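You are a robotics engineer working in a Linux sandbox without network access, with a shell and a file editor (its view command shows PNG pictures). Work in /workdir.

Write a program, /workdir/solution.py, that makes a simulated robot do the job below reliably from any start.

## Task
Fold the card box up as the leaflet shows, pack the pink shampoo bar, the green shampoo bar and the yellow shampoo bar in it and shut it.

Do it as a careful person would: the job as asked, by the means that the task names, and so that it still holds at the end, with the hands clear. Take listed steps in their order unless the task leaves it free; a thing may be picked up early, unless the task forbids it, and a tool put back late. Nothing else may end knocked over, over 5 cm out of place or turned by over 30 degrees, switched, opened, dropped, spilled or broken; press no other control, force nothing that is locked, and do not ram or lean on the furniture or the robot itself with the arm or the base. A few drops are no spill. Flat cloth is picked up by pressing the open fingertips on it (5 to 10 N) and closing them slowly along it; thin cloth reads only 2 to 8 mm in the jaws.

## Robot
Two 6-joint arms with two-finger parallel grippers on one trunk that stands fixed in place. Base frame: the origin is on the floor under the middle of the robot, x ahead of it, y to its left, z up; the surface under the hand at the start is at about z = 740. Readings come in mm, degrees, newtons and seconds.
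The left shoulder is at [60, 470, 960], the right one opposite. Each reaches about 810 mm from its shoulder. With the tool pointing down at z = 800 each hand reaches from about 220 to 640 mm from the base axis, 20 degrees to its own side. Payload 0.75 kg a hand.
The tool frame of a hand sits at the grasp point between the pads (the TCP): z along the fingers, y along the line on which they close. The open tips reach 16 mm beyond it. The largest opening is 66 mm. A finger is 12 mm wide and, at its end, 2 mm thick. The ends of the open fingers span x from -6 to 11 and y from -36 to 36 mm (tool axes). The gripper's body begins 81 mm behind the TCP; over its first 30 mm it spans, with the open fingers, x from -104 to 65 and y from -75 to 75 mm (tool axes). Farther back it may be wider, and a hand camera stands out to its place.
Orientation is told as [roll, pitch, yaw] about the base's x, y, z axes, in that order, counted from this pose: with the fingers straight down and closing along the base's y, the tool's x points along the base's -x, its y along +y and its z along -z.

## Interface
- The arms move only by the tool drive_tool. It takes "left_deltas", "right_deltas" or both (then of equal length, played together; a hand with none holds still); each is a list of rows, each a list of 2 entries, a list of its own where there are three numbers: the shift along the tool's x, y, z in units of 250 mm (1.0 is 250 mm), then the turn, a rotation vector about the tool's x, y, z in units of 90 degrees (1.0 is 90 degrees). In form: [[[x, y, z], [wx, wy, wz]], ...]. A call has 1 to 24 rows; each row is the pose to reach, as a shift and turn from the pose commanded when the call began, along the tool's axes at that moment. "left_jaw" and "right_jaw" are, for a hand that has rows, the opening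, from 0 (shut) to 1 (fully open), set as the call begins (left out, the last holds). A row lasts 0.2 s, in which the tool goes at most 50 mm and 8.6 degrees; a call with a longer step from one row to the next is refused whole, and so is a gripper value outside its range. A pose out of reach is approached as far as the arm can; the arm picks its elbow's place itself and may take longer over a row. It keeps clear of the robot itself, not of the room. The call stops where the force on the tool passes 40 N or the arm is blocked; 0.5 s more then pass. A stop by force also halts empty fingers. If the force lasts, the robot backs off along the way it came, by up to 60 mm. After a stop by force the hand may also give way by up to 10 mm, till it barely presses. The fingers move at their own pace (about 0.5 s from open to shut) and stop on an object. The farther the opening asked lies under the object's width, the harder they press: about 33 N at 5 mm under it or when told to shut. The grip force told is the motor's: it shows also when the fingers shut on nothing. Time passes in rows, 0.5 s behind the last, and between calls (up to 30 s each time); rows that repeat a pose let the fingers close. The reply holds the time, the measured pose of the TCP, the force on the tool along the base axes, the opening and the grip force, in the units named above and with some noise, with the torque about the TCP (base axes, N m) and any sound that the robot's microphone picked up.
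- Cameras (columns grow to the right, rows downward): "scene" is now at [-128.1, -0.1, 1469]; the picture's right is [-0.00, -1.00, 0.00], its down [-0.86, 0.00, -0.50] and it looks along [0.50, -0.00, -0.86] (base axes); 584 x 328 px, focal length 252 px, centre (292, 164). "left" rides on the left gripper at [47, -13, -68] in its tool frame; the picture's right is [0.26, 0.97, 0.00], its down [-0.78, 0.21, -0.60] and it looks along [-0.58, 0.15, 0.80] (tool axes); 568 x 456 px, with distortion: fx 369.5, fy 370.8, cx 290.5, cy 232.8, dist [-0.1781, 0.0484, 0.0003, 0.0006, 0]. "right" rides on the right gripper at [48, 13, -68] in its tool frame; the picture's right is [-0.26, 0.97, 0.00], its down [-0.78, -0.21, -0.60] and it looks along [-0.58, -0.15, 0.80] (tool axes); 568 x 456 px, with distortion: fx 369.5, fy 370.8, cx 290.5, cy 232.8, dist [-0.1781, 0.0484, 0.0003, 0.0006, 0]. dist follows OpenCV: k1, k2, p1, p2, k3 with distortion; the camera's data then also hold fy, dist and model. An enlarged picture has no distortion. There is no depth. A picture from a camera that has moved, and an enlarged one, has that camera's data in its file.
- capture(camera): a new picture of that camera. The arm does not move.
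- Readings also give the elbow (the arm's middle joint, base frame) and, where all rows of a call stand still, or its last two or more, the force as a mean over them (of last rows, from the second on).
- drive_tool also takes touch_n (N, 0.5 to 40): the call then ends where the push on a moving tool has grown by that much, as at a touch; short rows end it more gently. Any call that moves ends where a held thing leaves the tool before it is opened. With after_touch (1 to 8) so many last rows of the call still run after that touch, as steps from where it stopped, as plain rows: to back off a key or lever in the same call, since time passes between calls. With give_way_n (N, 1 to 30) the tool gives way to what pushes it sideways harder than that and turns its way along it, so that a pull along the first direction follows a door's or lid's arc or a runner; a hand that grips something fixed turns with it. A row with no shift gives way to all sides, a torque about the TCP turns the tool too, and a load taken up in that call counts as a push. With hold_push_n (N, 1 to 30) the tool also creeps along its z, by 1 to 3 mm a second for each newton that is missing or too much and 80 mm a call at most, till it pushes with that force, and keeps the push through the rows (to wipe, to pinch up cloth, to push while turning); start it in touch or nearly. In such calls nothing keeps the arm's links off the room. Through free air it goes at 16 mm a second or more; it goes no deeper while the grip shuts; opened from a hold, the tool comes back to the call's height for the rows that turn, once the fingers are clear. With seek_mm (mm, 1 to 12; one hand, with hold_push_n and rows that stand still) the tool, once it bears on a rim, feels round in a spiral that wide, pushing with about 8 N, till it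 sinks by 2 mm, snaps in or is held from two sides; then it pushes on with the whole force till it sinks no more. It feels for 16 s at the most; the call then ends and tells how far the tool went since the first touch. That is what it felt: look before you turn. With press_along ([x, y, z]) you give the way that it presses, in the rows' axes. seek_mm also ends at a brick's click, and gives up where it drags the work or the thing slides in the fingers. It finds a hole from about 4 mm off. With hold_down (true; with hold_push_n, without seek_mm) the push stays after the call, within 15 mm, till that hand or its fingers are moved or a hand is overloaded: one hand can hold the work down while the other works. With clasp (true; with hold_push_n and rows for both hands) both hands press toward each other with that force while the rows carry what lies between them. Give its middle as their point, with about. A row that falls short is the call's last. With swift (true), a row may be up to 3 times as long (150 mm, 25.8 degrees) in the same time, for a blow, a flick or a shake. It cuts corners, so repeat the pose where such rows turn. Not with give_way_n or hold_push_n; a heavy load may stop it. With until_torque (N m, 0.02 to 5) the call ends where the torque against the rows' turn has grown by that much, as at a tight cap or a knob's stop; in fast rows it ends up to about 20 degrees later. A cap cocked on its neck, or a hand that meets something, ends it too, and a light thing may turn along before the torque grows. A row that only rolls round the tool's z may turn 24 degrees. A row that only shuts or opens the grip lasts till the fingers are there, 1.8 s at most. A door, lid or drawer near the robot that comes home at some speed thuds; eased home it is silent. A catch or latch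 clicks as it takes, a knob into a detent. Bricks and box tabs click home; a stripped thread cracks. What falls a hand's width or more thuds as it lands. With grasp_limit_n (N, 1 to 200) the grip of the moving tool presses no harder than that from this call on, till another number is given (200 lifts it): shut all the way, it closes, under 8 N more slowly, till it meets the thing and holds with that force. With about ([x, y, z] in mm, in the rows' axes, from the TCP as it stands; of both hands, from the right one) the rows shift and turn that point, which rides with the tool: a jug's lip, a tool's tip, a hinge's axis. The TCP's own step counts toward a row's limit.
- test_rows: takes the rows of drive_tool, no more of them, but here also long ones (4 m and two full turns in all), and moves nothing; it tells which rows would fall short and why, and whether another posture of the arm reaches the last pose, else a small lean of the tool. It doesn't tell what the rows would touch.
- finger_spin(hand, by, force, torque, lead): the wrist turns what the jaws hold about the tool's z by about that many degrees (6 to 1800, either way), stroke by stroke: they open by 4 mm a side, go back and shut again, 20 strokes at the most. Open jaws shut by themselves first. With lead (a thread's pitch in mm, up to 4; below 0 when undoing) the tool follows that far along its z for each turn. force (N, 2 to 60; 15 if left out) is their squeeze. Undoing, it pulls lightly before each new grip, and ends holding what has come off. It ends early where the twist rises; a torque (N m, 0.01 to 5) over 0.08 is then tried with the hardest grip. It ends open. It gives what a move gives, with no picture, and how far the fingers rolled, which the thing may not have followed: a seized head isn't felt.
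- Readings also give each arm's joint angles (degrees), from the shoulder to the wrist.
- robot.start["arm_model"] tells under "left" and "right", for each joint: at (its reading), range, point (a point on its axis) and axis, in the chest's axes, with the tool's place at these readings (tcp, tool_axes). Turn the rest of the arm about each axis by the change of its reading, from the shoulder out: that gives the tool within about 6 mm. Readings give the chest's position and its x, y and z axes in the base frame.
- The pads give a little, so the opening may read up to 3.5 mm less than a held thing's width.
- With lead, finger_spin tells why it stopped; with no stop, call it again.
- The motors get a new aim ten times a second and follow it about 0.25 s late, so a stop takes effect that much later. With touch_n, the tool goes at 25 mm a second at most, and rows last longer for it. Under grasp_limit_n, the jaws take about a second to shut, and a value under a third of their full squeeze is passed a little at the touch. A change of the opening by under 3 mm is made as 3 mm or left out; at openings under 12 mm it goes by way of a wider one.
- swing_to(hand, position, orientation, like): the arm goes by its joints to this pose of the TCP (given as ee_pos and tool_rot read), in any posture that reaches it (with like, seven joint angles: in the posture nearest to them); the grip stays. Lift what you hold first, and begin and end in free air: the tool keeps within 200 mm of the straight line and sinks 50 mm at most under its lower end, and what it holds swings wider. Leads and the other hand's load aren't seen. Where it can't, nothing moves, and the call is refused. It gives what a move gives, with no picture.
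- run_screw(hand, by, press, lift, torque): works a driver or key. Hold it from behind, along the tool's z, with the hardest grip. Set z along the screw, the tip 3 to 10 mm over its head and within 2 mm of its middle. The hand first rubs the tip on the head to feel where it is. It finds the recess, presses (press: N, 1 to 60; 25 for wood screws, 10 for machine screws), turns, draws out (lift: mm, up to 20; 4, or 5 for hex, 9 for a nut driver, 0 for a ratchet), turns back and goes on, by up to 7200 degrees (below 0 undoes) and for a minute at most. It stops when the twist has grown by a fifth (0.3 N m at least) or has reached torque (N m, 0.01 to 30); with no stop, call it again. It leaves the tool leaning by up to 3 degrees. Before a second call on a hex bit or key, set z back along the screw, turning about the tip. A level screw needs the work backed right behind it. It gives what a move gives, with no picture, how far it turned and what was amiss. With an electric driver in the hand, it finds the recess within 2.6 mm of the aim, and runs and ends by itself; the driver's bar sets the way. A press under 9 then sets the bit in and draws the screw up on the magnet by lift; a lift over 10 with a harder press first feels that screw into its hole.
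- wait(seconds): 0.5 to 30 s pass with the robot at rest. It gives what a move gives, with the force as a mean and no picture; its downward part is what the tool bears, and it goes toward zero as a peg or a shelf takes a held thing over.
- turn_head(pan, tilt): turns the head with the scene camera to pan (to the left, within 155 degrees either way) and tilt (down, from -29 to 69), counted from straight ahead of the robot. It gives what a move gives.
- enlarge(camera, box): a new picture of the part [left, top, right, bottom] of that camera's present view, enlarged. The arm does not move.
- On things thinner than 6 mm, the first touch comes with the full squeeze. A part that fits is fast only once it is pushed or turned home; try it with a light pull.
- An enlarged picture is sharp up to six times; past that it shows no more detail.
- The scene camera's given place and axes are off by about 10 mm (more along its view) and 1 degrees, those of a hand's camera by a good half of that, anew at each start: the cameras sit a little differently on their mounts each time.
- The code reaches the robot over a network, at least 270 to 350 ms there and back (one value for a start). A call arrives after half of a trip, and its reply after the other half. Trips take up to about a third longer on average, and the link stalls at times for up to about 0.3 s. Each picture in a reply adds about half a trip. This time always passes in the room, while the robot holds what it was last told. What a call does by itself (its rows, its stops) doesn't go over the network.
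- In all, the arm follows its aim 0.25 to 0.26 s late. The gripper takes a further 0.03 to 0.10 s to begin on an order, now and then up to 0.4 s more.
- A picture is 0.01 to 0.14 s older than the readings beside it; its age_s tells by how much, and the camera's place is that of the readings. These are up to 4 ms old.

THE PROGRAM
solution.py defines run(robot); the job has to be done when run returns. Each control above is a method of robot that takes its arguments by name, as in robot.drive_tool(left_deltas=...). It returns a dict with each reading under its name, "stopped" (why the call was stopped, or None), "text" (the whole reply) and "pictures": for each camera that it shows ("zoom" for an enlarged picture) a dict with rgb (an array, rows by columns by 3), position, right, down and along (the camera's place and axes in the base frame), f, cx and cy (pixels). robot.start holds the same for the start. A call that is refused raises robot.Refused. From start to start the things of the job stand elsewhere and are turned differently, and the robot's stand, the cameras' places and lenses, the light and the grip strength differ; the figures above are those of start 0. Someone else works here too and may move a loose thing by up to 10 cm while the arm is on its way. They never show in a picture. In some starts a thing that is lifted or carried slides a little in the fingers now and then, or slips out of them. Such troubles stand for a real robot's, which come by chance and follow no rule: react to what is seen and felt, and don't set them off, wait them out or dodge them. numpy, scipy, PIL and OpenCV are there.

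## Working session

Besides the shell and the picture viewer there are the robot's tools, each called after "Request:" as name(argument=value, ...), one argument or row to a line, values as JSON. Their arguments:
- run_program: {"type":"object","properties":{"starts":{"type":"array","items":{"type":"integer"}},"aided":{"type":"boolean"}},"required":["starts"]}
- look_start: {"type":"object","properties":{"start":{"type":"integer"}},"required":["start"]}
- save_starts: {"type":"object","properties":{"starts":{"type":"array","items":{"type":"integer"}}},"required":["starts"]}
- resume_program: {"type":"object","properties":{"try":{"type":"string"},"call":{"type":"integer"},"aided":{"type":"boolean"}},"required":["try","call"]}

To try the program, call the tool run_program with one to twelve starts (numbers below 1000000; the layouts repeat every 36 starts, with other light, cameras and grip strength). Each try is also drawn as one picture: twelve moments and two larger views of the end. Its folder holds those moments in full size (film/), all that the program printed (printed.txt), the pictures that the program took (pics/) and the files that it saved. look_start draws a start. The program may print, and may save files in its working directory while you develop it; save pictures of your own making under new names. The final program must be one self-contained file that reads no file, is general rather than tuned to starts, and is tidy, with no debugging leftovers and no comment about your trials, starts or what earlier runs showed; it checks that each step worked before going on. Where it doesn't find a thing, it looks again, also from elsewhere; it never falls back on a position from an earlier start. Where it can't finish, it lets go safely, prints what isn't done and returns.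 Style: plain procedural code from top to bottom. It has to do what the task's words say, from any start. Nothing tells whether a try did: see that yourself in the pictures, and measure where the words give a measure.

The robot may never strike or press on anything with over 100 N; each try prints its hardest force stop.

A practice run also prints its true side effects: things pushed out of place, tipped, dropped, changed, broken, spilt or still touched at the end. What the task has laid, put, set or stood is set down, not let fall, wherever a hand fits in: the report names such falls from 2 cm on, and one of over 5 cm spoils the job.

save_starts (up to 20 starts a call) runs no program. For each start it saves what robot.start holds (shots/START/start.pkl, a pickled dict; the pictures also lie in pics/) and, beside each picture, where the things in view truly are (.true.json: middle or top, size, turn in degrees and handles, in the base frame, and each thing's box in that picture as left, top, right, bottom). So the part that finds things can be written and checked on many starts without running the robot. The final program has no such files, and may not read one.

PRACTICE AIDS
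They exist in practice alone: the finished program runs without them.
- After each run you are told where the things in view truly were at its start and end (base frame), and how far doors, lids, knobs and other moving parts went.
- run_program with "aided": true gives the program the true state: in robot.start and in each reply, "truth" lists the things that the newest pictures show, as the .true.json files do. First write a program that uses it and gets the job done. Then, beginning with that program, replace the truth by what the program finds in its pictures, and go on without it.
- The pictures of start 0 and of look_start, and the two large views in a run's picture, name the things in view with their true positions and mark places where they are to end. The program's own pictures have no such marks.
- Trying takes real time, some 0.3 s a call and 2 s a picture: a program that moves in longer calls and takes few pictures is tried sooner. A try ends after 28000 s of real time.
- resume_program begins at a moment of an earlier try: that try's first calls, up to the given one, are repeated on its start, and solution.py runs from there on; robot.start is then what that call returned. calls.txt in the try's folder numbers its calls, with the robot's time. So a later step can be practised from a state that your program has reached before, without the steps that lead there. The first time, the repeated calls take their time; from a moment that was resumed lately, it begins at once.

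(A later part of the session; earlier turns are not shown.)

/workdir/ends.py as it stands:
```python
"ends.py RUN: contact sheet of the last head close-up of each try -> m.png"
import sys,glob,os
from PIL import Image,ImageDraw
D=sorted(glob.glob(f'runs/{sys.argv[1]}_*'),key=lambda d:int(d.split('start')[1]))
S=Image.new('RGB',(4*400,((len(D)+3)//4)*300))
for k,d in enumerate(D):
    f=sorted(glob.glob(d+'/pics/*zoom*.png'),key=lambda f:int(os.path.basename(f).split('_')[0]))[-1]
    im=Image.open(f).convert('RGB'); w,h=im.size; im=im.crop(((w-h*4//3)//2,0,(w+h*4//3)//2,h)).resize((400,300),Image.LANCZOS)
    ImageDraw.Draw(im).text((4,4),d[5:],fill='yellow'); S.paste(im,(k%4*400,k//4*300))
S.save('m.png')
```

View /workdir/m.png

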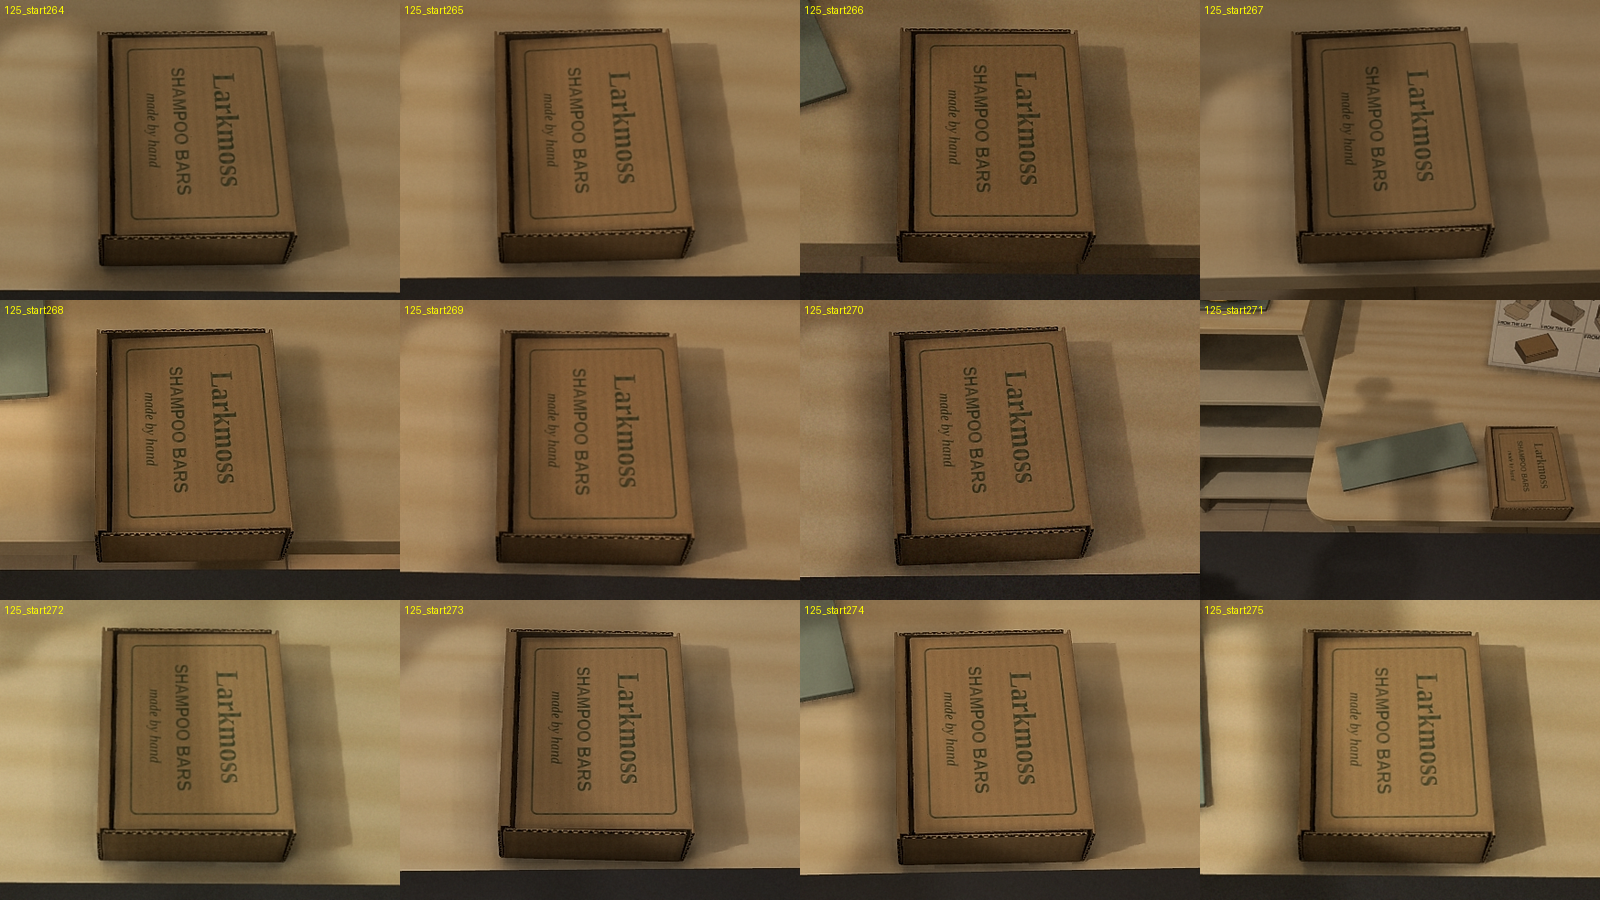

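Request:
run_program(
  starts=[276,277,278,279,280,281,282,283,284,285,286,287],
)

```text
start 276: the program ran to its end; ended at 1668 s after 735 calls; force stops 0; side effects: none; picture: runs/126_start276/film.png
truly, at the start (base frame, mm): card box middle [344.0, -198.0, 741.0], turned -179.0 degrees; shampoo bar middle [353.0, 190.0, 759.0], turned -61.0 degrees; card box inside top [344.0, -199.0, 743.0], turned -179.0 degrees; shampoo bar middle [436.0, 225.0, 759.0], turned -75.0 degrees; shampoo bar middle [519.0, 261.0, 759.0], turned -64.0 degrees; card box inner wall middle [340.0, -52.0, 741.0], turned to 0.0 degrees (shut 90.0, open 0.0); card box wall top middle [341.0, -78.0, 741.0], turned to -0.0 degrees (shut 90.0, open 0.0); card box front wall middle [342.0, -103.0, 741.0], turned to -0.0 degrees (shut 90.0, open 0.0); card box left front ear middle [461.0, -98.0, 741.0], turned to -0.0 degrees (shut 90.0, open 0.0); card box right front ear middle [223.0, -104.0, 741.0], turned to -0.0 degrees (shut 90.0, open 0.0); card box left side middle [463.0, -195.0, 741.0], turned to 0.0 degrees (shut 90.0, open 0.0); card box right side middle [225.0, -200.0, 741.0], turned to 0.0 degrees (shut 90.0, open 0.0); drying board middle [436.0, 225.0, 744.0], turned -67.0 degrees; card box back wall middle [346.0, -292.0, 741.0], turned to -0.0 degrees (shut 90.0, open 0.0); card box left back ear middle [465.0, -289.0, 741.0], turned to 0.0 degrees (shut 90.0, open 0.0); card box right back ear middle [227.0, -294.0, 741.0], turned to 0.0 degrees (shut 90.0, open 0.0)
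truly, at the end (base frame, mm): card box middle [321.0, -53.0, 741.0], turned -180.0 degrees; shampoo bar middle [267.0, -50.0, 754.0], turned 0.0 degrees; card box inside top [321.0, -55.0, 743.0], turned -180.0 degrees; shampoo bar middle [317.0, -51.0, 754.0], turned 0.0 degrees; shampoo bar middle [369.0, -52.0, 754.0], turned -89.0 degrees; drying board middle [436.0, 225.0, 744.0], turned -67.0 degrees; card box back wall middle [321.0, -126.0, 764.0], turned to 87.4 degrees (shut 90.0, open 0.0); card box right back ear middle [250.0, -121.0, 764.0], turned to 90.2 degrees (shut 90.0, open 0.0); card box left back ear middle [392.0, -120.0, 764.0], turned to 90.4 degrees (shut 90.0, open 0.0)
truly, parts that move: card box inner wall turns from 90 (shut) to 0 (open) degrees: 0 at the start, -1.6 to 109.4 on the way, 89.9 at the end; card box wall top turns from 90 (shut) to 0 (open) degrees: -0 at the start, -0.2 to 119.6 on the way, 89.2 at the end; card box front wall turns from 90 (shut) to 0 (open) degrees: -0 at the start, -3.3 to 90.8 on the way, 89.3 at the end; card box left front ear turns from 90 (shut) to 0 (open) degrees: -0 at the start, -27.1 to 156 on the way, 89.6 at the end; card box right front ear turns from 90 (shut) to 0 (open) degrees: -0 at the start, -42.1 to 156.2 on the way, 89.6 at the end; card box left side turns from 90 (shut) to 0 (open) degrees: 0 at the start, 0 to 147.9 on the way, 89.8 at the end; card box right side turns from 90 (shut) to 0 (open) degrees: 0 at the start, 0 to 151.8 on the way, 89.8 at the end; card box back wall turns from 90 (shut) to 0 (open) degrees: -0 at the start, -0.6 to 91 on the way, 87.4 at the end
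The box is folded, packed and shut.

start 277: the program ran to its end; ended at 1761 s after 793 calls; force stops 0; side effects: none; picture: runs/126_start277/film.png
truly, at the start (base frame, mm): card box middle [290.0, -9.0, 741.0], turned 164.0 degrees; shampoo bar middle [611.0, 228.0, 759.0], turned 79.0 degrees; card box inside top [289.0, -11.0, 743.0], turned 164.0 degrees; shampoo bar middle [525.0, 255.0, 759.0], turned 65.0 degrees; shampoo bar middle [439.0, 281.0, 759.0], turned 76.0 degrees; card box back wall middle [264.0, -100.0, 741.0], turned to -0.0 degrees (shut 90.0, open 0.0); card box front wall middle [315.0, 82.0, 741.0], turned to -0.0 degrees (shut 90.0, open 0.0); card box left side middle [404.0, -41.0, 741.0], turned to 0.0 degrees (shut 90.0, open 0.0); card box wall top middle [322.0, 107.0, 741.0], turned to -0.0 degrees (shut 90.0, open 0.0); card box left back ear middle [379.0, -131.0, 741.0], turned to 0.0 degrees (shut 90.0, open 0.0); drying board middle [525.0, 255.0, 744.0], turned 73.0 degrees; card box left front ear middle [430.0, 52.0, 741.0], turned to -0.0 degrees (shut 90.0, open 0.0); card box inner wall middle [329.0, 131.0, 741.0], turned to 0.0 degrees (shut 90.0, open 0.0); card box lid middle [240.0, -185.0, 741.0], turned to -0.0 degrees (shut 90.0, open 0.0); card box left lid wing middle [344.0, -218.0, 741.0], turned to 0.0 degrees (shut 90.0, open 0.0); card box lid flap middle [217.0, -267.0, 741.0], turned to 0.0 degrees (shut 90.0, open 0.0)
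truly, at the end (base frame, mm): card box middle [328.0, -52.0, 741.0], turned -179.0 degrees; shampoo bar middle [274.0, -50.0, 754.0], turned 91.0 degrees; card box inside top [328.0, -54.0, 743.0], turned -179.0 degrees; shampoo bar middle [326.0, -48.0, 754.0], turned 91.0 degrees; shampoo bar middle [380.0, -47.0, 754.0], turned 92.0 degrees; drying board middle [525.0, 255.0, 744.0], turned 73.0 degrees; card box back wall middle [329.0, -125.0, 764.0], turned to 87.5 degrees (shut 90.0, open 0.0); card box right back ear middle [258.0, -121.0, 764.0], turned to 90.4 degrees (shut 90.0, open 0.0); card box left back ear middle [400.0, -119.0, 764.0], turned to 90.7 degrees (shut 90.0, open 0.0)
truly, parts that move: card box back wall turns from 90 (shut) to 0 (open) degrees: -0 at the start, -0.6 to 90.9 on the way, 87.5 at the end; card box front wall turns from 90 (shut) to 0 (open) degrees: -0 at the start, -2.9 to 90.7 on the way, 89.3 at the end; card box left side turns from 90 (shut) to 0 (open) degrees: 0 at the start, 0 to 147 on the way, 89.8 at the end; card box wall top turns from 90 (shut) to 0 (open) degrees: -0 at the start, -0.2 to 118.7 on the way, 89.8 at the end; card box left back ear turns from 90 (shut) to 0 (open) degrees: 0 at the start, -25.1 to 161.9 on the way, 90.7 at the end; card box left front ear turns from 90 (shut) to 0 (open) degrees: -0 at the start, -24.6 to 155.8 on the way, 89.6 at the end; card box inner wall turns from 90 (shut) to 0 (open) degrees: 0 at the start, -1.4 to 108.9 on the way, 89.3 at the end; card box lid turns from 90 (shut) to 0 (open) degrees: -0 at the start, -0.1 to 94.5 on the way, 94.5 at the end
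The box is folded, packed and shut.

start 278: the program ran to its end; ended at 1994 s after 861 calls; force stops 0; side effects: none; picture: runs/126_start278/film.png
truly, at the start (base frame, mm): card box middle [374.0, -177.0, 741.0], turned -20.0 degrees; shampoo bar middle [335.0, 283.0, 759.0], turned -87.0 degrees; card box inside top [374.0, -175.0, 743.0], turned -20.0 degrees; shampoo bar middle [425.0, 279.0, 759.0], turned -101.0 degrees; shampoo bar middle [515.0, 274.0, 759.0], turned -90.0 degrees; drying board middle [425.0, 279.0, 744.0], turned -93.0 degrees; card box left back ear middle [294.0, -48.0, 741.0], turned to 0.0 degrees (shut 90.0, open 0.0); card box lid flap middle [464.0, 75.0, 741.0], turned to 0.0 degrees (shut 90.0, open 0.0); card box left side middle [262.0, -137.0, 741.0], turned to 0.0 degrees (shut 90.0, open 0.0); card box left lid wing middle [334.0, 35.0, 741.0], turned to 0.0 degrees (shut 90.0, open 0.0); card box back wall middle [406.0, -88.0, 741.0], turned to -0.0 degrees (shut 90.0, open 0.0); card box lid middle [436.0, -4.0, 741.0], turned to 0.0 degrees (shut 90.0, open 0.0); card box left front ear middle [229.0, -228.0, 741.0], turned to -0.0 degrees (shut 90.0, open 0.0); card box front wall middle [342.0, -266.0, 741.0], turned to -0.0 degrees (shut 90.0, open 0.0); card box wall top middle [333.0, -290.0, 741.0], turned to -0.0 degrees (shut 90.0, open 0.0); card box right back ear middle [517.0, -129.0, 741.0], turned to 0.0 degrees (shut 90.0, open 0.0)
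truly, at the end (base frame, mm): card box middle [334.0, -57.0, 741.0], turned 178.0 degrees; shampoo bar middle [283.0, -52.0, 754.0], turned -92.0 degrees; card box inside top [334.0, -59.0, 743.0], turned 178.0 degrees; shampoo bar middle [337.0, -54.0, 754.0], turned -92.0 degrees; shampoo bar middle [387.0, -55.0, 754.0], turned -91.0 degrees; drying board middle [425.0, 279.0, 744.0], turned -93.0 degrees; card box back wall middle [331.0, -130.0, 764.0], turned to 87.4 degrees (shut 90.0, open 0.0); card box right back ear middle [260.0, -123.0, 764.0], turned to 90.3 degrees (shut 90.0, open 0.0); card box left back ear middle [403.0, -128.0, 764.0], turned to 90.4 degrees (shut 90.0, open 0.0)
truly, parts that move: card box left back ear turns from 90 (shut) to 0 (open) degrees: 0 at the start, -26 to 161.7 on the way, 90.4 at the end; card box lid flap turns from 90 (shut) to 0 (open) degrees: 0 at the start, 0 to 122 on the way, 85.3 at the end; card box left side turns from 90 (shut) to 0 (open) degrees: 0 at the start, 0 to 147.3 on the way, 89.1 at the end; card box left lid wing turns from 90 (shut) to 0 (open) degrees: 0 at the start, 0 to 161.8 on the way, 95.4 at the end; card box back wall turns from 90 (shut) to 0 (open) degrees: -0 at the start, -0.6 to 90.6 on the way, 87.4 at the end; card box lid turns from 90 (shut) to 0 (open) degrees: 0 at the start, -0.3 to 94.3 on the way, 94.3 at the end; card box left front ear turns from 90 (shut) to 0 (open) degrees: -0 at the start, -25.6 to 155.8 on the way, 89.6 at the end; card box front wall turns from 90 (shut) to 0 (open) degrees: -0 at the start, -1.5 to 90.7 on the way, 89.3 at the end
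The box is folded, packed and shut.

start 279: the program ran to its end; ended at 1659 s after 751 calls; force stops 1, the hardest at 42 N; side effects: none; picture: runs/126_start279/film.png
truly, at the start (base frame, mm): card box middle [398.0, -26.0, 741.0], turned -172.0 degrees; shampoo bar middle [343.0, 438.0, 759.0], turned -176.0 degrees; card box inside top [399.0, -28.0, 743.0], turned -172.0 degrees; shampoo bar middle [339.0, 348.0, 759.0], turned 170.0 degrees; shampoo bar middle [336.0, 258.0, 759.0], turned -179.0 degrees; card box right side middle [280.0, -43.0, 741.0], turned to 0.0 degrees (shut 90.0, open 0.0); card box right front ear middle [267.0, 53.0, 741.0], turned to -0.0 degrees (shut 90.0, open 0.0); card box front wall middle [385.0, 67.0, 741.0], turned to -0.0 degrees (shut 90.0, open 0.0); card box wall top middle [381.0, 93.0, 741.0], turned to -0.0 degrees (shut 90.0, open 0.0); card box right back ear middle [294.0, -136.0, 741.0], turned to 0.0 degrees (shut 90.0, open 0.0); card box inner wall middle [378.0, 118.0, 741.0], turned to 0.0 degrees (shut 90.0, open 0.0); card box back wall middle [412.0, -119.0, 741.0], turned to -0.0 degrees (shut 90.0, open 0.0); drying board middle [339.0, 348.0, 744.0], turned 178.0 degrees; card box left side middle [516.0, -9.0, 741.0], turned to 0.0 degrees (shut 90.0, open 0.0); card box left front ear middle [502.0, 87.0, 741.0], turned to -0.0 degrees (shut 90.0, open 0.0); card box right lid wing middle [317.0, -226.0, 741.0], turned to 0.0 degrees (shut 90.0, open 0.0)
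truly, at the end (base frame, mm): card box middle [336.0, -59.0, 741.0], turned -179.0 degrees; shampoo bar middle [286.0, -58.0, 754.0], turned -179.0 degrees; card box inside top [336.0, -61.0, 743.0], turned -179.0 degrees; shampoo bar middle [340.0, -56.0, 754.0], turned -179.0 degrees; shampoo bar middle [391.0, -56.0, 754.0], turned -179.0 degrees; drying board middle [339.0, 348.0, 744.0], turned 178.0 degrees; card box back wall middle [337.0, -132.0, 764.0], turned to 87.4 degrees (shut 90.0, open 0.0); card box right back ear middle [266.0, -128.0, 764.0], turned to 90.5 degrees (shut 90.0, open 0.0); card box left back ear middle [408.0, -126.0, 764.0], turned to 90.6 degrees (shut 90.0, open 0.0)
truly, parts that move: card box right side turns from 90 (shut) to 0 (open) degrees: 0 at the start, 0 to 147.8 on the way, 89.8 at the end; card box right front ear turns from 90 (shut) to 0 (open) degrees: -0 at the start, -26.9 to 155.9 on the way, 89.6 at the end; card box front wall turns from 90 (shut) to 0 (open) degrees: -0 at the start, -2.9 to 90.7 on the way, 89.4 at the end; card box wall top turns from 90 (shut) to 0 (open) degrees: -0 at the start, -0.2 to 119.6 on the way, 91.4 at the end; card box right back ear turns from 90 (shut) to 0 (open) degrees: 0 at the start, -27.4 to 161.6 on the way, 90.5 at the end; card box inner wall turns from 90 (shut) to 0 (open) degrees: 0 at the start, -1.2 to 108.1 on the way, 87.7 at the end; card box back wall turns from 90 (shut) to 0 (open) degrees: -0 at the start, -0.6 to 91.2 on the way, 87.4 at the end; card box left side turns from 90 (shut) to 0 (open) degrees: 0 at the start, 0 to 147.2 on the way, 89.2 at the end
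Trying to lift the flap: the right hand was stopped: stopped in row 1 (right hand): the force on the tool passed its limit at 42 N (the readings are from after the stop); the commanded pose is now the measured one.
The box is folded, packed and shut.

start 280: the program ran to its end; ended at 1924 s after 904 calls; force stops 0; side effects: none; picture: runs/126_start280/film.png
truly, at the start (base frame, mm): card box middle [438.0, -121.0, 741.0], turned -179.0 degrees; shampoo bar middle [569.0, 294.0, 759.0], turned 173.0 degrees; card box inside top [438.0, -122.0, 743.0], turned -179.0 degrees; shampoo bar middle [549.0, 207.0, 759.0], turned 159.0 degrees; shampoo bar middle [529.0, 119.0, 759.0], turned 170.0 degrees; card box right side middle [319.0, -123.0, 741.0], turned to 0.0 degrees (shut 90.0, open 0.0); card box right front ear middle [317.0, -26.0, 741.0], turned to -0.0 degrees (shut 90.0, open 0.0); card box right back ear middle [321.0, -216.0, 741.0], turned to 0.0 degrees (shut 90.0, open 0.0); card box front wall middle [436.0, -26.0, 741.0], turned to -0.0 degrees (shut 90.0, open 0.0); card box wall top middle [436.0, -1.0, 741.0], turned to -0.0 degrees (shut 90.0, open 0.0); card box inner wall middle [435.0, 25.0, 741.0], turned to 0.0 degrees (shut 90.0, open 0.0); card box back wall middle [440.0, -215.0, 741.0], turned to -0.0 degrees (shut 90.0, open 0.0); card box right lid wing middle [332.0, -309.0, 741.0], turned to 0.0 degrees (shut 90.0, open 0.0); drying board middle [549.0, 207.0, 744.0], turned 167.0 degrees; card box lid middle [441.0, -304.0, 741.0], turned to 0.0 degrees (shut 90.0, open 0.0); card box left side middle [557.0, -119.0, 741.0], turned to 0.0 degrees (shut 90.0, open 0.0)
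truly, at the end (base frame, mm): card box middle [370.0, -57.0, 741.0], turned 180.0 degrees; shampoo bar middle [321.0, -52.0, 754.0], turned 179.0 degrees; card box inside top [370.0, -59.0, 743.0], turned 180.0 degrees; shampoo bar middle [375.0, -54.0, 754.0], turned 180.0 degrees; shampoo bar middle [431.0, -55.0, 754.0], turned 180.0 degrees; card box back wall middle [370.0, -129.0, 764.0], turned to 87.4 degrees (shut 90.0, open 0.0); card box right back ear middle [299.0, -125.0, 764.0], turned to 90.3 degrees (shut 90.0, open 0.0); drying board middle [549.0, 207.0, 744.0], turned 167.0 degrees
truly, parts that move: card box right side turns from 90 (shut) to 0 (open) degrees: 0 at the start, 0 to 148.9 on the way, 89.7 at the end; card box right front ear turns from 90 (shut) to 0 (open) degrees: -0 at the start, -29.6 to 155.5 on the way, 89.6 at the end; card box right back ear turns from 90 (shut) to 0 (open) degrees: 0 at the start, -30.2 to 161.6 on the way, 90.3 at the end; card box front wall turns from 90 (shut) to 0 (open) degrees: -0 at the start, -4.2 to 90.7 on the way, 89.3 at the end; card box wall top turns from 90 (shut) to 0 (open) degrees: -0 at the start, -0 to 121.5 on the way, 89.9 at the end; card box inner wall turns from 90 (shut) to 0 (open) degrees: 0 at the start, -1.1 to 108 on the way, 89.2 at the end; card box back wall turns from 90 (shut) to 0 (open) degrees: -0 at the start, -0.7 to 90.6 on the way, 87.4 at the end; card box right lid wing turns from 90 (shut) to 0 (open) degrees: 0 at the start, 0 to 161.7 on the way, 95.3 at the end
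The box is folded, packed and shut.

start 281: the program ran to its end; ended at 1935 s after 859 calls; force stops 0; side effects: none; picture: runs/126_start281/film.png
truly, at the start (base frame, mm): card box middle [387.0, -220.0, 741.0], turned -166.0 degrees; shampoo bar middle [473.0, 224.0, 759.0], turned 145.0 degrees; card box inside top [387.0, -222.0, 743.0], turned -166.0 degrees; shampoo bar middle [414.0, 156.0, 759.0], turned 131.0 degrees; shampoo bar middle [355.0, 88.0, 759.0], turned 142.0 degrees; card box front wall middle [365.0, -128.0, 741.0], turned to -0.0 degrees (shut 90.0, open 0.0); card box right side middle [271.0, -248.0, 741.0], turned to 0.0 degrees (shut 90.0, open 0.0); card box wall top middle [358.0, -103.0, 741.0], turned to -0.0 degrees (shut 90.0, open 0.0); card box back wall middle [410.0, -312.0, 741.0], turned to -0.0 degrees (shut 90.0, open 0.0); card box right front ear middle [248.0, -154.0, 741.0], turned to -0.0 degrees (shut 90.0, open 0.0); card box inner wall middle [352.0, -79.0, 741.0], turned to 0.0 degrees (shut 90.0, open 0.0); card box left side middle [503.0, -192.0, 741.0], turned to 0.0 degrees (shut 90.0, open 0.0); card box right back ear middle [294.0, -339.0, 741.0], turned to 0.0 degrees (shut 90.0, open 0.0); card box left front ear middle [480.0, -98.0, 741.0], turned to -0.0 degrees (shut 90.0, open 0.0); card box left back ear middle [525.0, -283.0, 741.0], turned to 0.0 degrees (shut 90.0, open 0.0); card box lid middle [431.0, -398.0, 741.0], turned to 0.0 degrees (shut 90.0, open 0.0)
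truly, at the end (base frame, mm): card box middle [334.0, -68.0, 741.0], turned -179.0 degrees; shampoo bar middle [281.0, -64.0, 754.0], turned -179.0 degrees; card box inside top [334.0, -70.0, 743.0], turned -179.0 degrees; shampoo bar middle [335.0, -65.0, 754.0], turned -179.0 degrees; shampoo bar middle [385.0, -67.0, 754.0], turned -180.0 degrees; card box back wall middle [335.0, -141.0, 764.0], turned to 87.4 degrees (shut 90.0, open 0.0); card box right back ear middle [263.0, -138.0, 764.0], turned to 89.4 degrees (shut 90.0, open 0.0); card box left back ear middle [406.0, -136.0, 764.0], turned to 89.4 degrees (shut 90.0, open 0.0); drying board middle [414.0, 156.0, 744.0], turned 139.0 degrees
truly, parts that move: card box front wall turns from 90 (shut) to 0 (open) degrees: -0 at the start, -3 to 90.8 on the way, 89.3 at the end; card box right side turns from 90 (shut) to 0 (open) degrees: 0 at the start, 0 to 149.7 on the way, 89.7 at the end; card box wall top turns from 90 (shut) to 0 (open) degrees: -0 at the start, -0.2 to 119.2 on the way, 89.3 at the end; card box back wall turns from 90 (shut) to 0 (open) degrees: -0 at the start, -0.7 to 91.5 on the way, 87.4 at the end; card box right front ear turns from 90 (shut) to 0 (open) degrees: -0 at the start, -34 to 156 on the way, 89.6 at the end; card box inner wall turns from 90 (shut) to 0 (open) degrees: 0 at the start, -1.4 to 109.6 on the way, 89.8 at the end; card box left side turns from 90 (shut) to 0 (open) degrees: 0 at the start, 0 to 148.8 on the way, 89.7 at the end; card box right back ear turns from 90 (shut) to 0 (open) degrees: 0 at the start, -34.6 to 161.4 on the way, 89.4 at the end
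Trying to shut the lid: the box has slid from under the left hand.
The box is folded, packed and shut.

start 282: the program ran to its end; ended at 1611 s after 738 calls; force stops 0; side effects: none; picture: runs/126_start282/film.png
truly, at the start (base frame, mm): card box middle [292.0, -107.0, 741.0], turned 145.0 degrees; shampoo bar middle [596.0, 208.0, 759.0], turned 124.0 degrees; card box inside top [291.0, -109.0, 743.0], turned 145.0 degrees; shampoo bar middle [516.0, 165.0, 759.0], turned 110.0 degrees; shampoo bar middle [437.0, 122.0, 759.0], turned 121.0 degrees; card box left side middle [389.0, -176.0, 741.0], turned to 0.0 degrees (shut 90.0, open 0.0); card box front wall middle [346.0, -30.0, 741.0], turned to -0.0 degrees (shut 90.0, open 0.0); card box wall top middle [361.0, -9.0, 741.0], turned to -0.0 degrees (shut 90.0, open 0.0); card box left front ear middle [445.0, -97.0, 741.0], turned to -0.0 degrees (shut 90.0, open 0.0); card box back wall middle [238.0, -184.0, 741.0], turned to -0.0 degrees (shut 90.0, open 0.0); card box inner wall middle [376.0, 12.0, 741.0], turned to -0.0 degrees (shut 90.0, open 0.0); card box left back ear middle [335.0, -252.0, 741.0], turned to 0.0 degrees (shut 90.0, open 0.0); card box right side middle [195.0, -39.0, 741.0], turned to 0.0 degrees (shut 90.0, open 0.0); card box right front ear middle [251.0, 40.0, 741.0], turned to -0.0 degrees (shut 90.0, open 0.0); card box lid middle [186.0, -257.0, 741.0], turned to -0.0 degrees (shut 90.0, open 0.0); card box left lid wing middle [274.0, -322.0, 741.0], turned to 0.0 degrees (shut 90.0, open 0.0)
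truly, at the end (base frame, mm): card box middle [330.0, -54.0, 741.0], turned -179.0 degrees; shampoo bar middle [375.0, -52.0, 754.0], turned 92.0 degrees; card box inside top [330.0, -55.0, 743.0], turned -179.0 degrees; shampoo bar middle [324.0, -55.0, 754.0], turned -178.0 degrees; shampoo bar middle [272.0, -57.0, 754.0], turned -179.0 degrees; box leaflet middle [623.0, -273.0, 873.0], turned -88.0 degrees; card box back wall middle [331.0, -126.0, 764.0], turned to 87.4 degrees (shut 90.0, open 0.0); card box right back ear middle [260.0, -124.0, 764.0], turned to 89.4 degrees (shut 90.0, open 0.0); card box left back ear middle [402.0, -120.0, 764.0], turned to 89.4 degrees (shut 90.0, open 0.0)
truly, parts that move: card box left side turns from 90 (shut) to 0 (open) degrees: 0 at the start, 0 to 147.6 on the way, 89.8 at the end; card box front wall turns from 90 (shut) to 0 (open) degrees: -0 at the start, -1.3 to 90.9 on the way, 89.4 at the end; card box wall top turns from 90 (shut) to 0 (open) degrees: -0 at the start, -0.2 to 118 on the way, 94.7 at the end; card box left front ear turns from 90 (shut) to 0 (open) degrees: -0 at the start, -27.8 to 155.5 on the way, 89.6 at the end; card box back wall turns from 90 (shut) to 0 (open) degrees: -0 at the start, -0.8 to 91.5 on the way, 87.4 at the end; card box inner wall turns from 90 (shut) to 0 (open) degrees: -0 at the start, -1.2 to 108.8 on the way, 84.3 at the end; card box left back ear turns from 90 (shut) to 0 (open) degrees: 0 at the start, -27.8 to 160.8 on the way, 89.4 at the end; card box right side turns from 90 (shut) to 0 (open) degrees: 0 at the start, 0 to 146.7 on the way, 89.8 at the end
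The box is folded, packed and shut.

start 283: the program ran to its end; ended at 1629 s after 745 calls; force stops 0; side effects: none; picture: runs/126_start283/film.png
truly, at the start (base frame, mm): card box middle [314.0, -134.0, 741.0], turned -178.0 degrees; shampoo bar middle [480.0, 88.0, 759.0], turned -74.0 degrees; card box inside top [314.0, -136.0, 743.0], turned -178.0 degrees; shampoo bar middle [569.0, 104.0, 759.0], turned -88.0 degrees; shampoo bar middle [657.0, 120.0, 759.0], turned -77.0 degrees; card box left back ear middle [436.0, -224.0, 741.0], turned to 0.0 degrees (shut 90.0, open 0.0); card box back wall middle [317.0, -228.0, 741.0], turned to -0.0 degrees (shut 90.0, open 0.0); card box left side middle [433.0, -131.0, 741.0], turned to 0.0 degrees (shut 90.0, open 0.0); card box left lid wing middle [428.0, -317.0, 741.0], turned to 0.0 degrees (shut 90.0, open 0.0); card box lid middle [319.0, -317.0, 741.0], turned to 0.0 degrees (shut 90.0, open 0.0); card box inner wall middle [310.0, 11.0, 741.0], turned to 0.0 degrees (shut 90.0, open 0.0); card box wall top middle [311.0, -14.0, 741.0], turned to -0.0 degrees (shut 90.0, open 0.0); card box front wall middle [312.0, -40.0, 741.0], turned to -0.0 degrees (shut 90.0, open 0.0); card box left front ear middle [430.0, -34.0, 741.0], turned to -0.0 degrees (shut 90.0, open 0.0); card box lid flap middle [321.0, -402.0, 741.0], turned to 0.0 degrees (shut 90.0, open 0.0); card box right lid wing middle [210.0, -323.0, 741.0], turned to 0.0 degrees (shut 90.0, open 0.0)
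truly, at the end (base frame, mm): card box middle [340.0, -55.0, 741.0], turned -179.0 degrees; shampoo bar middle [289.0, -53.0, 754.0], turned 1.0 degrees; card box inside top [340.0, -57.0, 743.0], turned -179.0 degrees; shampoo bar middle [345.0, -55.0, 754.0], turned -89.0 degrees; shampoo bar middle [395.0, -52.0, 754.0], turned -89.0 degrees; card box back wall middle [341.0, -128.0, 764.0], turned to 87.4 degrees (shut 90.0, open 0.0); card box right back ear middle [270.0, -124.0, 764.0], turned to 89.4 degrees (shut 90.0, open 0.0); card box left back ear middle [412.0, -122.0, 764.0], turned to 89.4 degrees (shut 90.0, open 0.0)
truly, parts that move: card box left back ear turns from 90 (shut) to 0 (open) degrees: 0 at the start, -26.8 to 161 on the way, 89.4 at the end; card box back wall turns from 90 (shut) to 0 (open) degrees: -0 at the start, -0.6 to 90.6 on the way, 87.4 at the end; card box left side turns from 90 (shut) to 0 (open) degrees: 0 at the start, 0 to 147.2 on the way, 89.7 at the end; card box left lid wing turns from 90 (shut) to 0 (open) degrees: 0 at the start, 0 to 159.6 on the way, 93.4 at the end; card box lid turns from 90 (shut) to 0 (open) degrees: 0 at the start, -0.3 to 95.4 on the way, 95.4 at the end; card box inner wall turns from 90 (shut) to 0 (open) degrees: 0 at the start, -1.3 to 109.4 on the way, 89.1 at the end; card box wall top turns from 90 (shut) to 0 (open) degrees: -0 at the start, -0.2 to 118.3 on the way, 90 at the end; card box front wall turns from 90 (shut) to 0 (open) degrees: -0 at the start, -2.9 to 90.6 on the way, 89.3 at the end
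The box is folded, packed and shut.

start 284: the program ran to its end; ended at 1692 s after 764 calls; force stops 0; side effects: none; picture: runs/126_start284/film.png
truly, at the start (base frame, mm): card box middle [301.0, -228.0, 741.0], turned 179.0 degrees; shampoo bar middle [471.0, 89.0, 759.0], turned 23.0 degrees; card box inside top [301.0, -230.0, 743.0], turned 179.0 degrees; shampoo bar middle [445.0, 175.0, 759.0], turned 9.0 degrees; shampoo bar middle [418.0, 261.0, 759.0], turned 20.0 degrees; drying board middle [445.0, 175.0, 744.0], turned 17.0 degrees; card box front wall middle [302.0, -134.0, 741.0], turned to -0.0 degrees (shut 90.0, open 0.0); card box wall top middle [302.0, -108.0, 741.0], turned to -0.0 degrees (shut 90.0, open 0.0); card box inner wall middle [303.0, -83.0, 741.0], turned to 0.0 degrees (shut 90.0, open 0.0); card box left front ear middle [421.0, -133.0, 741.0], turned to -0.0 degrees (shut 90.0, open 0.0); card box left side middle [420.0, -230.0, 741.0], turned to 0.0 degrees (shut 90.0, open 0.0); card box back wall middle [299.0, -323.0, 741.0], turned to -0.0 degrees (shut 90.0, open 0.0); card box left back ear middle [418.0, -324.0, 741.0], turned to 0.0 degrees (shut 90.0, open 0.0); card box lid middle [298.0, -412.0, 741.0], turned to 0.0 degrees (shut 90.0, open 0.0); card box left lid wing middle [407.0, -416.0, 741.0], turned to 0.0 degrees (shut 90.0, open 0.0); card box right lid wing middle [189.0, -413.0, 741.0], turned to 0.0 degrees (shut 90.0, open 0.0)
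truly, at the end (base frame, mm): card box middle [326.0, -57.0, 741.0], turned -179.0 degrees; shampoo bar middle [275.0, -56.0, 754.0], turned 91.0 degrees; card box inside top [327.0, -59.0, 743.0], turned -179.0 degrees; shampoo bar middle [325.0, -56.0, 754.0], turned 91.0 degrees; shampoo bar middle [379.0, -53.0, 754.0], turned 91.0 degrees; card box back wall middle [327.0, -130.0, 764.0], turned to 87.4 degrees (shut 90.0, open 0.0); drying board middle [445.0, 175.0, 744.0], turned 17.0 degrees; card box right back ear middle [256.0, -127.0, 764.0], turned to 89.4 degrees (shut 90.0, open 0.0); card box left back ear middle [398.0, -125.0, 764.0], turned to 89.4 degrees (shut 90.0, open 0.0)
truly, parts that move: card box front wall turns from 90 (shut) to 0 (open) degrees: -0 at the start, -3.5 to 90.7 on the way, 89.4 at the end; card box wall top turns from 90 (shut) to 0 (open) degrees: -0 at the start, -0.2 to 121 on the way, 91.8 at the end; card box inner wall turns from 90 (shut) to 0 (open) degrees: 0 at the start, -1.4 to 108.9 on the way, 87.3 at the end; card box left front ear turns from 90 (shut) to 0 (open) degrees: -0 at the start, -24.1 to 156.6 on the way, 89.6 at the end; card box left side turns from 90 (shut) to 0 (open) degrees: 0 at the start, 0 to 146.6 on the way, 89.7 at the end; card box back wall turns from 90 (shut) to 0 (open) degrees: -0 at the start, -0.6 to 91.4 on the way, 87.4 at the end; card box left back ear turns from 90 (shut) to 0 (open) degrees: 0 at the start, -24.5 to 161.3 on the way, 89.4 at the end; card box lid turns from 90 (shut) to 0 (open) degrees: 0 at the start, -0.2 to 95.1 on the way, 95.1 at the end
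The box is folded, packed and shut.

start 285: the program ran to its end; ended at 1601 s after 734 calls; force stops 0; side effects: none; picture: runs/126_start285/film.png
truly, at the start (base frame, mm): card box middle [424.0, -173.0, 741.0], turned 158.0 degrees; shampoo bar middle [638.0, 146.0, 759.0], turned 102.0 degrees; card box inside top [424.0, -175.0, 743.0], turned 158.0 degrees; shampoo bar middle [548.0, 136.0, 759.0], turned 88.0 degrees; shampoo bar middle [459.0, 127.0, 759.0], turned 99.0 degrees; card box back wall middle [389.0, -261.0, 741.0], turned to -0.0 degrees (shut 90.0, open 0.0); card box right side middle [313.0, -129.0, 741.0], turned to 0.0 degrees (shut 90.0, open 0.0); card box right back ear middle [279.0, -216.0, 741.0], turned to 0.0 degrees (shut 90.0, open 0.0); card box front wall middle [459.0, -85.0, 741.0], turned to -0.0 degrees (shut 90.0, open 0.0); card box lid middle [357.0, -343.0, 741.0], turned to -0.0 degrees (shut 90.0, open 0.0); card box right front ear middle [349.0, -39.0, 741.0], turned to -0.0 degrees (shut 90.0, open 0.0); card box right lid wing middle [254.0, -306.0, 741.0], turned to 0.0 degrees (shut 90.0, open 0.0); card box wall top middle [469.0, -61.0, 741.0], turned to -0.0 degrees (shut 90.0, open 0.0); card box left side middle [535.0, -217.0, 741.0], turned to 0.0 degrees (shut 90.0, open 0.0); card box left back ear middle [500.0, -304.0, 741.0], turned to 0.0 degrees (shut 90.0, open 0.0); card box inner wall middle [478.0, -38.0, 741.0], turned to 0.0 degrees (shut 90.0, open 0.0)
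truly, at the end (base frame, mm): card box middle [332.0, -55.0, 741.0], turned -179.0 degrees; shampoo bar middle [381.0, -56.0, 754.0], turned 91.0 degrees; card box inside top [332.0, -57.0, 743.0], turned -179.0 degrees; shampoo bar middle [331.0, -54.0, 754.0], turned 91.0 degrees; shampoo bar middle [280.0, -54.0, 754.0], turned -179.0 degrees; card box back wall middle [334.0, -128.0, 764.0], turned to 87.4 degrees (shut 90.0, open 0.0); card box right back ear middle [263.0, -125.0, 764.0], turned to 89.8 degrees (shut 90.0, open 0.0)
truly, parts that move: card box back wall turns from 90 (shut) to 0 (open) degrees: -0 at the start, -0.6 to 90.6 on the way, 87.4 at the end; card box right side turns from 90 (shut) to 0 (open) degrees: 0 at the start, 0 to 148.3 on the way, 89.7 at the end; card box right back ear turns from 90 (shut) to 0 (open) degrees: 0 at the start, -28 to 161.6 on the way, 89.8 at the end; card box front wall turns from 90 (shut) to 0 (open) degrees: -0 at the start, -2.6 to 90.7 on the way, 89.3 at the end; card box lid turns from 90 (shut) to 0 (open) degrees: -0 at the start, -0.2 to 94.7 on the way, 94.7 at the end; card box right front ear turns from 90 (shut) to 0 (open) degrees: -0 at the start, -27.8 to 155.5 on the way, 89.6 at the end; card box right lid wing turns from 90 (shut) to 0 (open) degrees: 0 at the start, 0 to 160.3 on the way, 94.4 at the end; card box wall top turns from 90 (shut) to 0 (open) degrees: -0 at the start, -0.2 to 119.8 on the way, 90.4 at the end
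The box is folded, packed and shut.

start 286: the program ran to its end; ended at 1764 s after 781 calls; force stops 0; side effects: none; picture: runs/126_start286/film.png
truly, at the start (base frame, mm): card box middle [406.0, -108.0, 741.0], turned -159.0 degrees; shampoo bar middle [525.0, 228.0, 759.0], turned 118.0 degrees; card box inside top [407.0, -110.0, 743.0], turned -159.0 degrees; shampoo bar middle [441.0, 194.0, 759.0], turned 104.0 degrees; shampoo bar middle [358.0, 161.0, 759.0], turned 115.0 degrees; card box right front ear middle [260.0, -62.0, 741.0], turned to -0.0 degrees (shut 90.0, open 0.0); card box right side middle [295.0, -152.0, 741.0], turned to 0.0 degrees (shut 90.0, open 0.0); card box front wall middle [372.0, -21.0, 741.0], turned to -0.0 degrees (shut 90.0, open 0.0); card box wall top middle [363.0, 3.0, 741.0], turned to -0.0 degrees (shut 90.0, open 0.0); card box inner wall middle [353.0, 27.0, 741.0], turned to 0.0 degrees (shut 90.0, open 0.0); drying board middle [441.0, 194.0, 744.0], turned 112.0 degrees; card box right back ear middle [330.0, -239.0, 741.0], turned to 0.0 degrees (shut 90.0, open 0.0); card box back wall middle [441.0, -196.0, 741.0], turned to -0.0 degrees (shut 90.0, open 0.0); card box left front ear middle [482.0, 25.0, 741.0], turned to -0.0 degrees (shut 90.0, open 0.0); card box left side middle [517.0, -65.0, 741.0], turned to 0.0 degrees (shut 90.0, open 0.0); card box right lid wing middle [373.0, -321.0, 741.0], turned to 0.0 degrees (shut 90.0, open 0.0)
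truly, at the end (base frame, mm): card box middle [332.0, -58.0, 741.0], turned 179.0 degrees; shampoo bar middle [380.0, -59.0, 754.0], turned 89.0 degrees; card box inside top [332.0, -60.0, 743.0], turned 179.0 degrees; shampoo bar middle [330.0, -58.0, 754.0], turned 179.0 degrees; shampoo bar middle [279.0, -58.0, 754.0], turned -180.0 degrees; drying board middle [441.0, 194.0, 744.0], turned 112.0 degrees; card box back wall middle [331.0, -130.0, 764.0], turned to 87.4 degrees (shut 90.0, open 0.0); card box right back ear middle [260.0, -126.0, 764.0], turned to 89.4 degrees (shut 90.0, open 0.0); card box left back ear middle [402.0, -127.0, 764.0], turned to 89.4 degrees (shut 90.0, open 0.0)
truly, parts that move: card box right front ear turns from 90 (shut) to 0 (open) degrees: -0 at the start, -28.3 to 155.8 on the way, 89.6 at the end; card box right side turns from 90 (shut) to 0 (open) degrees: 0 at the start, 0 to 148.4 on the way, 89.2 at the end; card box front wall turns from 90 (shut) to 0 (open) degrees: -0 at the start, -3.8 to 90.7 on the way, 89.4 at the end; card box wall top turns from 90 (shut) to 0 (open) degrees: -0 at the start, -0.2 to 118.9 on the way, 91.6 at the end; card box inner wall turns from 90 (shut) to 0 (open) degrees: 0 at the start, -1.6 to 108.9 on the way, 87.5 at the end; card box right back ear turns from 90 (shut) to 0 (open) degrees: 0 at the start, -28.9 to 161.6 on the way, 89.4 at the end; card box back wall turns from 90 (shut) to 0 (open) degrees: -0 at the start, -0.6 to 91 on the way, 87.4 at the end; card box left front ear turns from 90 (shut) to 0 (open) degrees: -0 at the start, -24.4 to 156.6 on the way, 89.6 at the end
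The box is folded, packed and shut.

start 287: the program ran to its end; ended at 1618 s after 733 calls; force stops 0; side effects: none; picture: runs/126_start287/film.png
truly, at the start (base frame, mm): card box middle [316.0, -56.0, 741.0], turned 160.0 degrees; shampoo bar middle [324.0, 204.0, 759.0], turned -24.0 degrees; card box inside top [316.0, -58.0, 743.0], turned 160.0 degrees; shampoo bar middle [369.0, 282.0, 759.0], turned -38.0 degrees; shampoo bar middle [414.0, 360.0, 759.0], turned -27.0 degrees; drying board middle [369.0, 282.0, 744.0], turned -30.0 degrees; card box front wall middle [348.0, 33.0, 741.0], turned to -0.0 degrees (shut 90.0, open 0.0); card box wall top middle [357.0, 57.0, 741.0], turned to -0.0 degrees (shut 90.0, open 0.0); card box left side middle [429.0, -96.0, 741.0], turned to 0.0 degrees (shut 90.0, open 0.0); card box left front ear middle [461.0, -5.0, 741.0], turned to -0.0 degrees (shut 90.0, open 0.0); card box inner wall middle [366.0, 81.0, 741.0], turned to 0.0 degrees (shut 90.0, open 0.0); card box back wall middle [285.0, -145.0, 741.0], turned to -0.0 degrees (shut 90.0, open 0.0); card box right side middle [204.0, -16.0, 741.0], turned to 0.0 degrees (shut 90.0, open 0.0); card box right front ear middle [237.0, 75.0, 741.0], turned to -0.0 degrees (shut 90.0, open 0.0); card box left back ear middle [397.0, -184.0, 741.0], turned to 0.0 degrees (shut 90.0, open 0.0); card box lid middle [255.0, -229.0, 741.0], turned to -0.0 degrees (shut 90.0, open 0.0)
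truly, at the end (base frame, mm): card box middle [337.0, -55.0, 741.0], turned 180.0 degrees; shampoo bar middle [284.0, -52.0, 754.0], turned 0.0 degrees; card box inside top [337.0, -57.0, 743.0], turned 180.0 degrees; shampoo bar middle [340.0, -51.0, 754.0], turned 0.0 degrees; shampoo bar middle [391.0, -52.0, 754.0], turned 0.0 degrees; drying board middle [369.0, 282.0, 744.0], turned -30.0 degrees; card box back wall middle [337.0, -128.0, 764.0], turned to 87.4 degrees (shut 90.0, open 0.0); card box right back ear middle [266.0, -123.0, 764.0], turned to 89.4 degrees (shut 90.0, open 0.0); card box left back ear middle [408.0, -124.0, 764.0], turned to 89.4 degrees (shut 90.0, open 0.0)
truly, parts that move: card box front wall turns from 90 (shut) to 0 (open) degrees: -0 at the start, -2.8 to 90.7 on the way, 89.3 at the end; card box wall top turns from 90 (shut) to 0 (open) degrees: -0 at the start, -0.1 to 117 on the way, 89.5 at the end; card box left side turns from 90 (shut) to 0 (open) degrees: 0 at the start, 0 to 149.1 on the way, 89.6 at the end; card box left front ear turns from 90 (shut) to 0 (open) degrees: -0 at the start, -30.9 to 155.9 on the way, 89.6 at the end; card box inner wall turns from 90 (shut) to 0 (open) degrees: 0 at the start, -1.3 to 109.7 on the way, 89.6 at the end; card box back wall turns from 90 (shut) to 0 (open) degrees: -0 at the start, -0.6 to 90.6 on the way, 87.4 at the end; card box right side turns from 90 (shut) to 0 (open) degrees: 0 at the start, 0 to 148 on the way, 89.6 at the end; card box right front ear turns from 90 (shut) to 0 (open) degrees: -0 at the start, -27.8 to 156.2 on the way, 89.6 at the end
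The box is folded, packed and shut.
```

```bash
cd /workdir; python3 ends.py 126
cmp solution.py bak/solution_123.py && echo same; grep -n -i "stop" runs/126_start279/calls.txt | head -3 | cut -c1-250
```

```text
same
```

View /workdir/m.png

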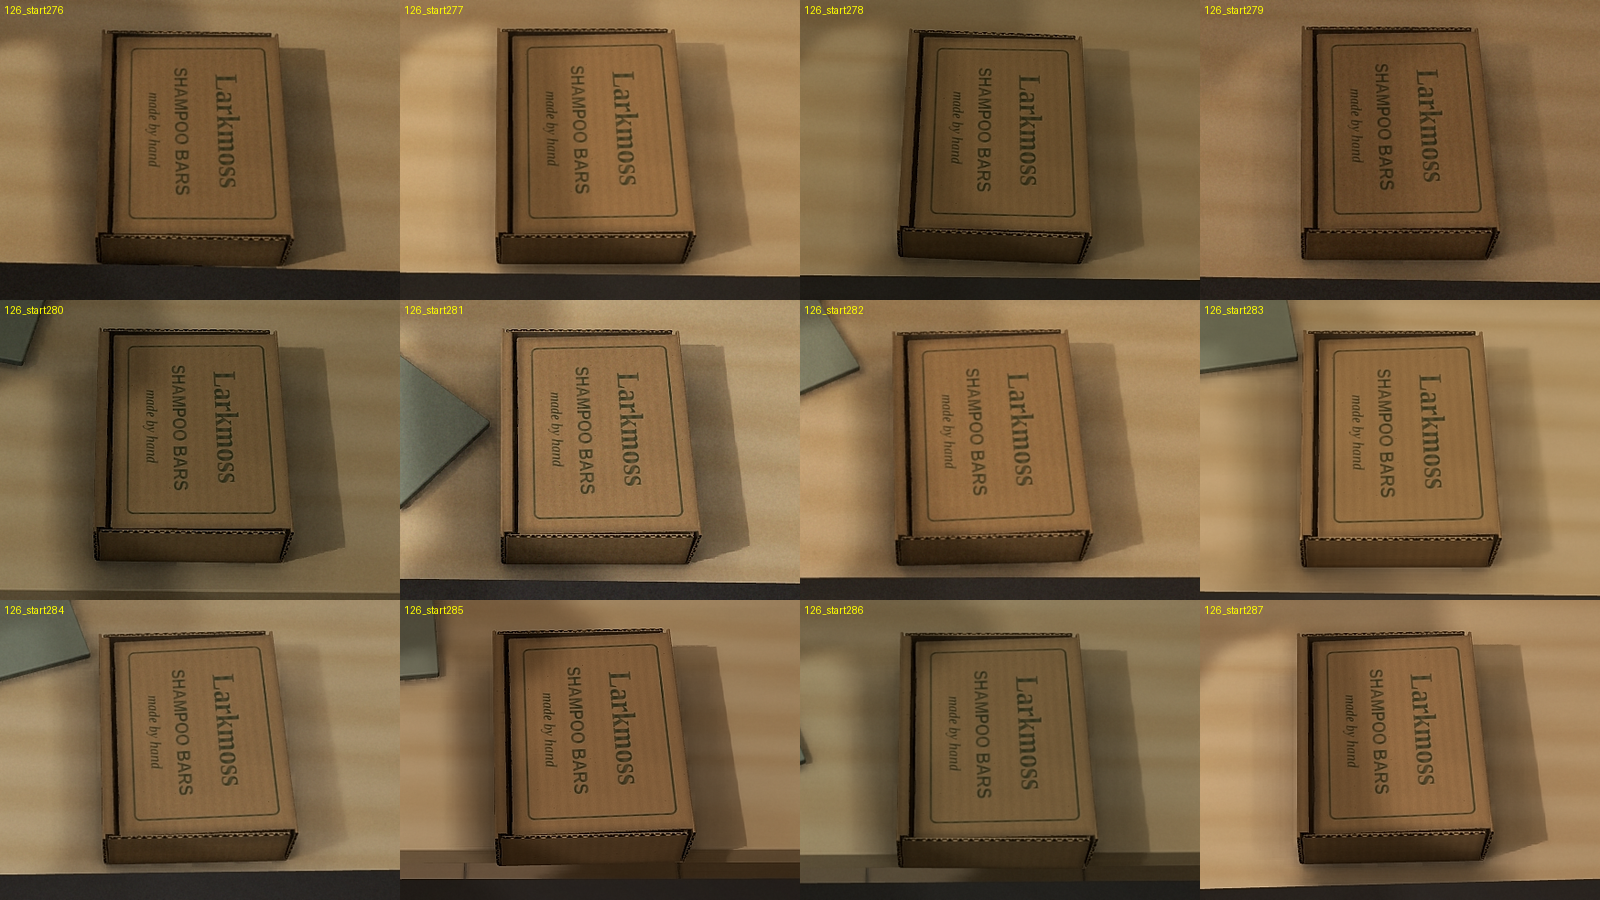

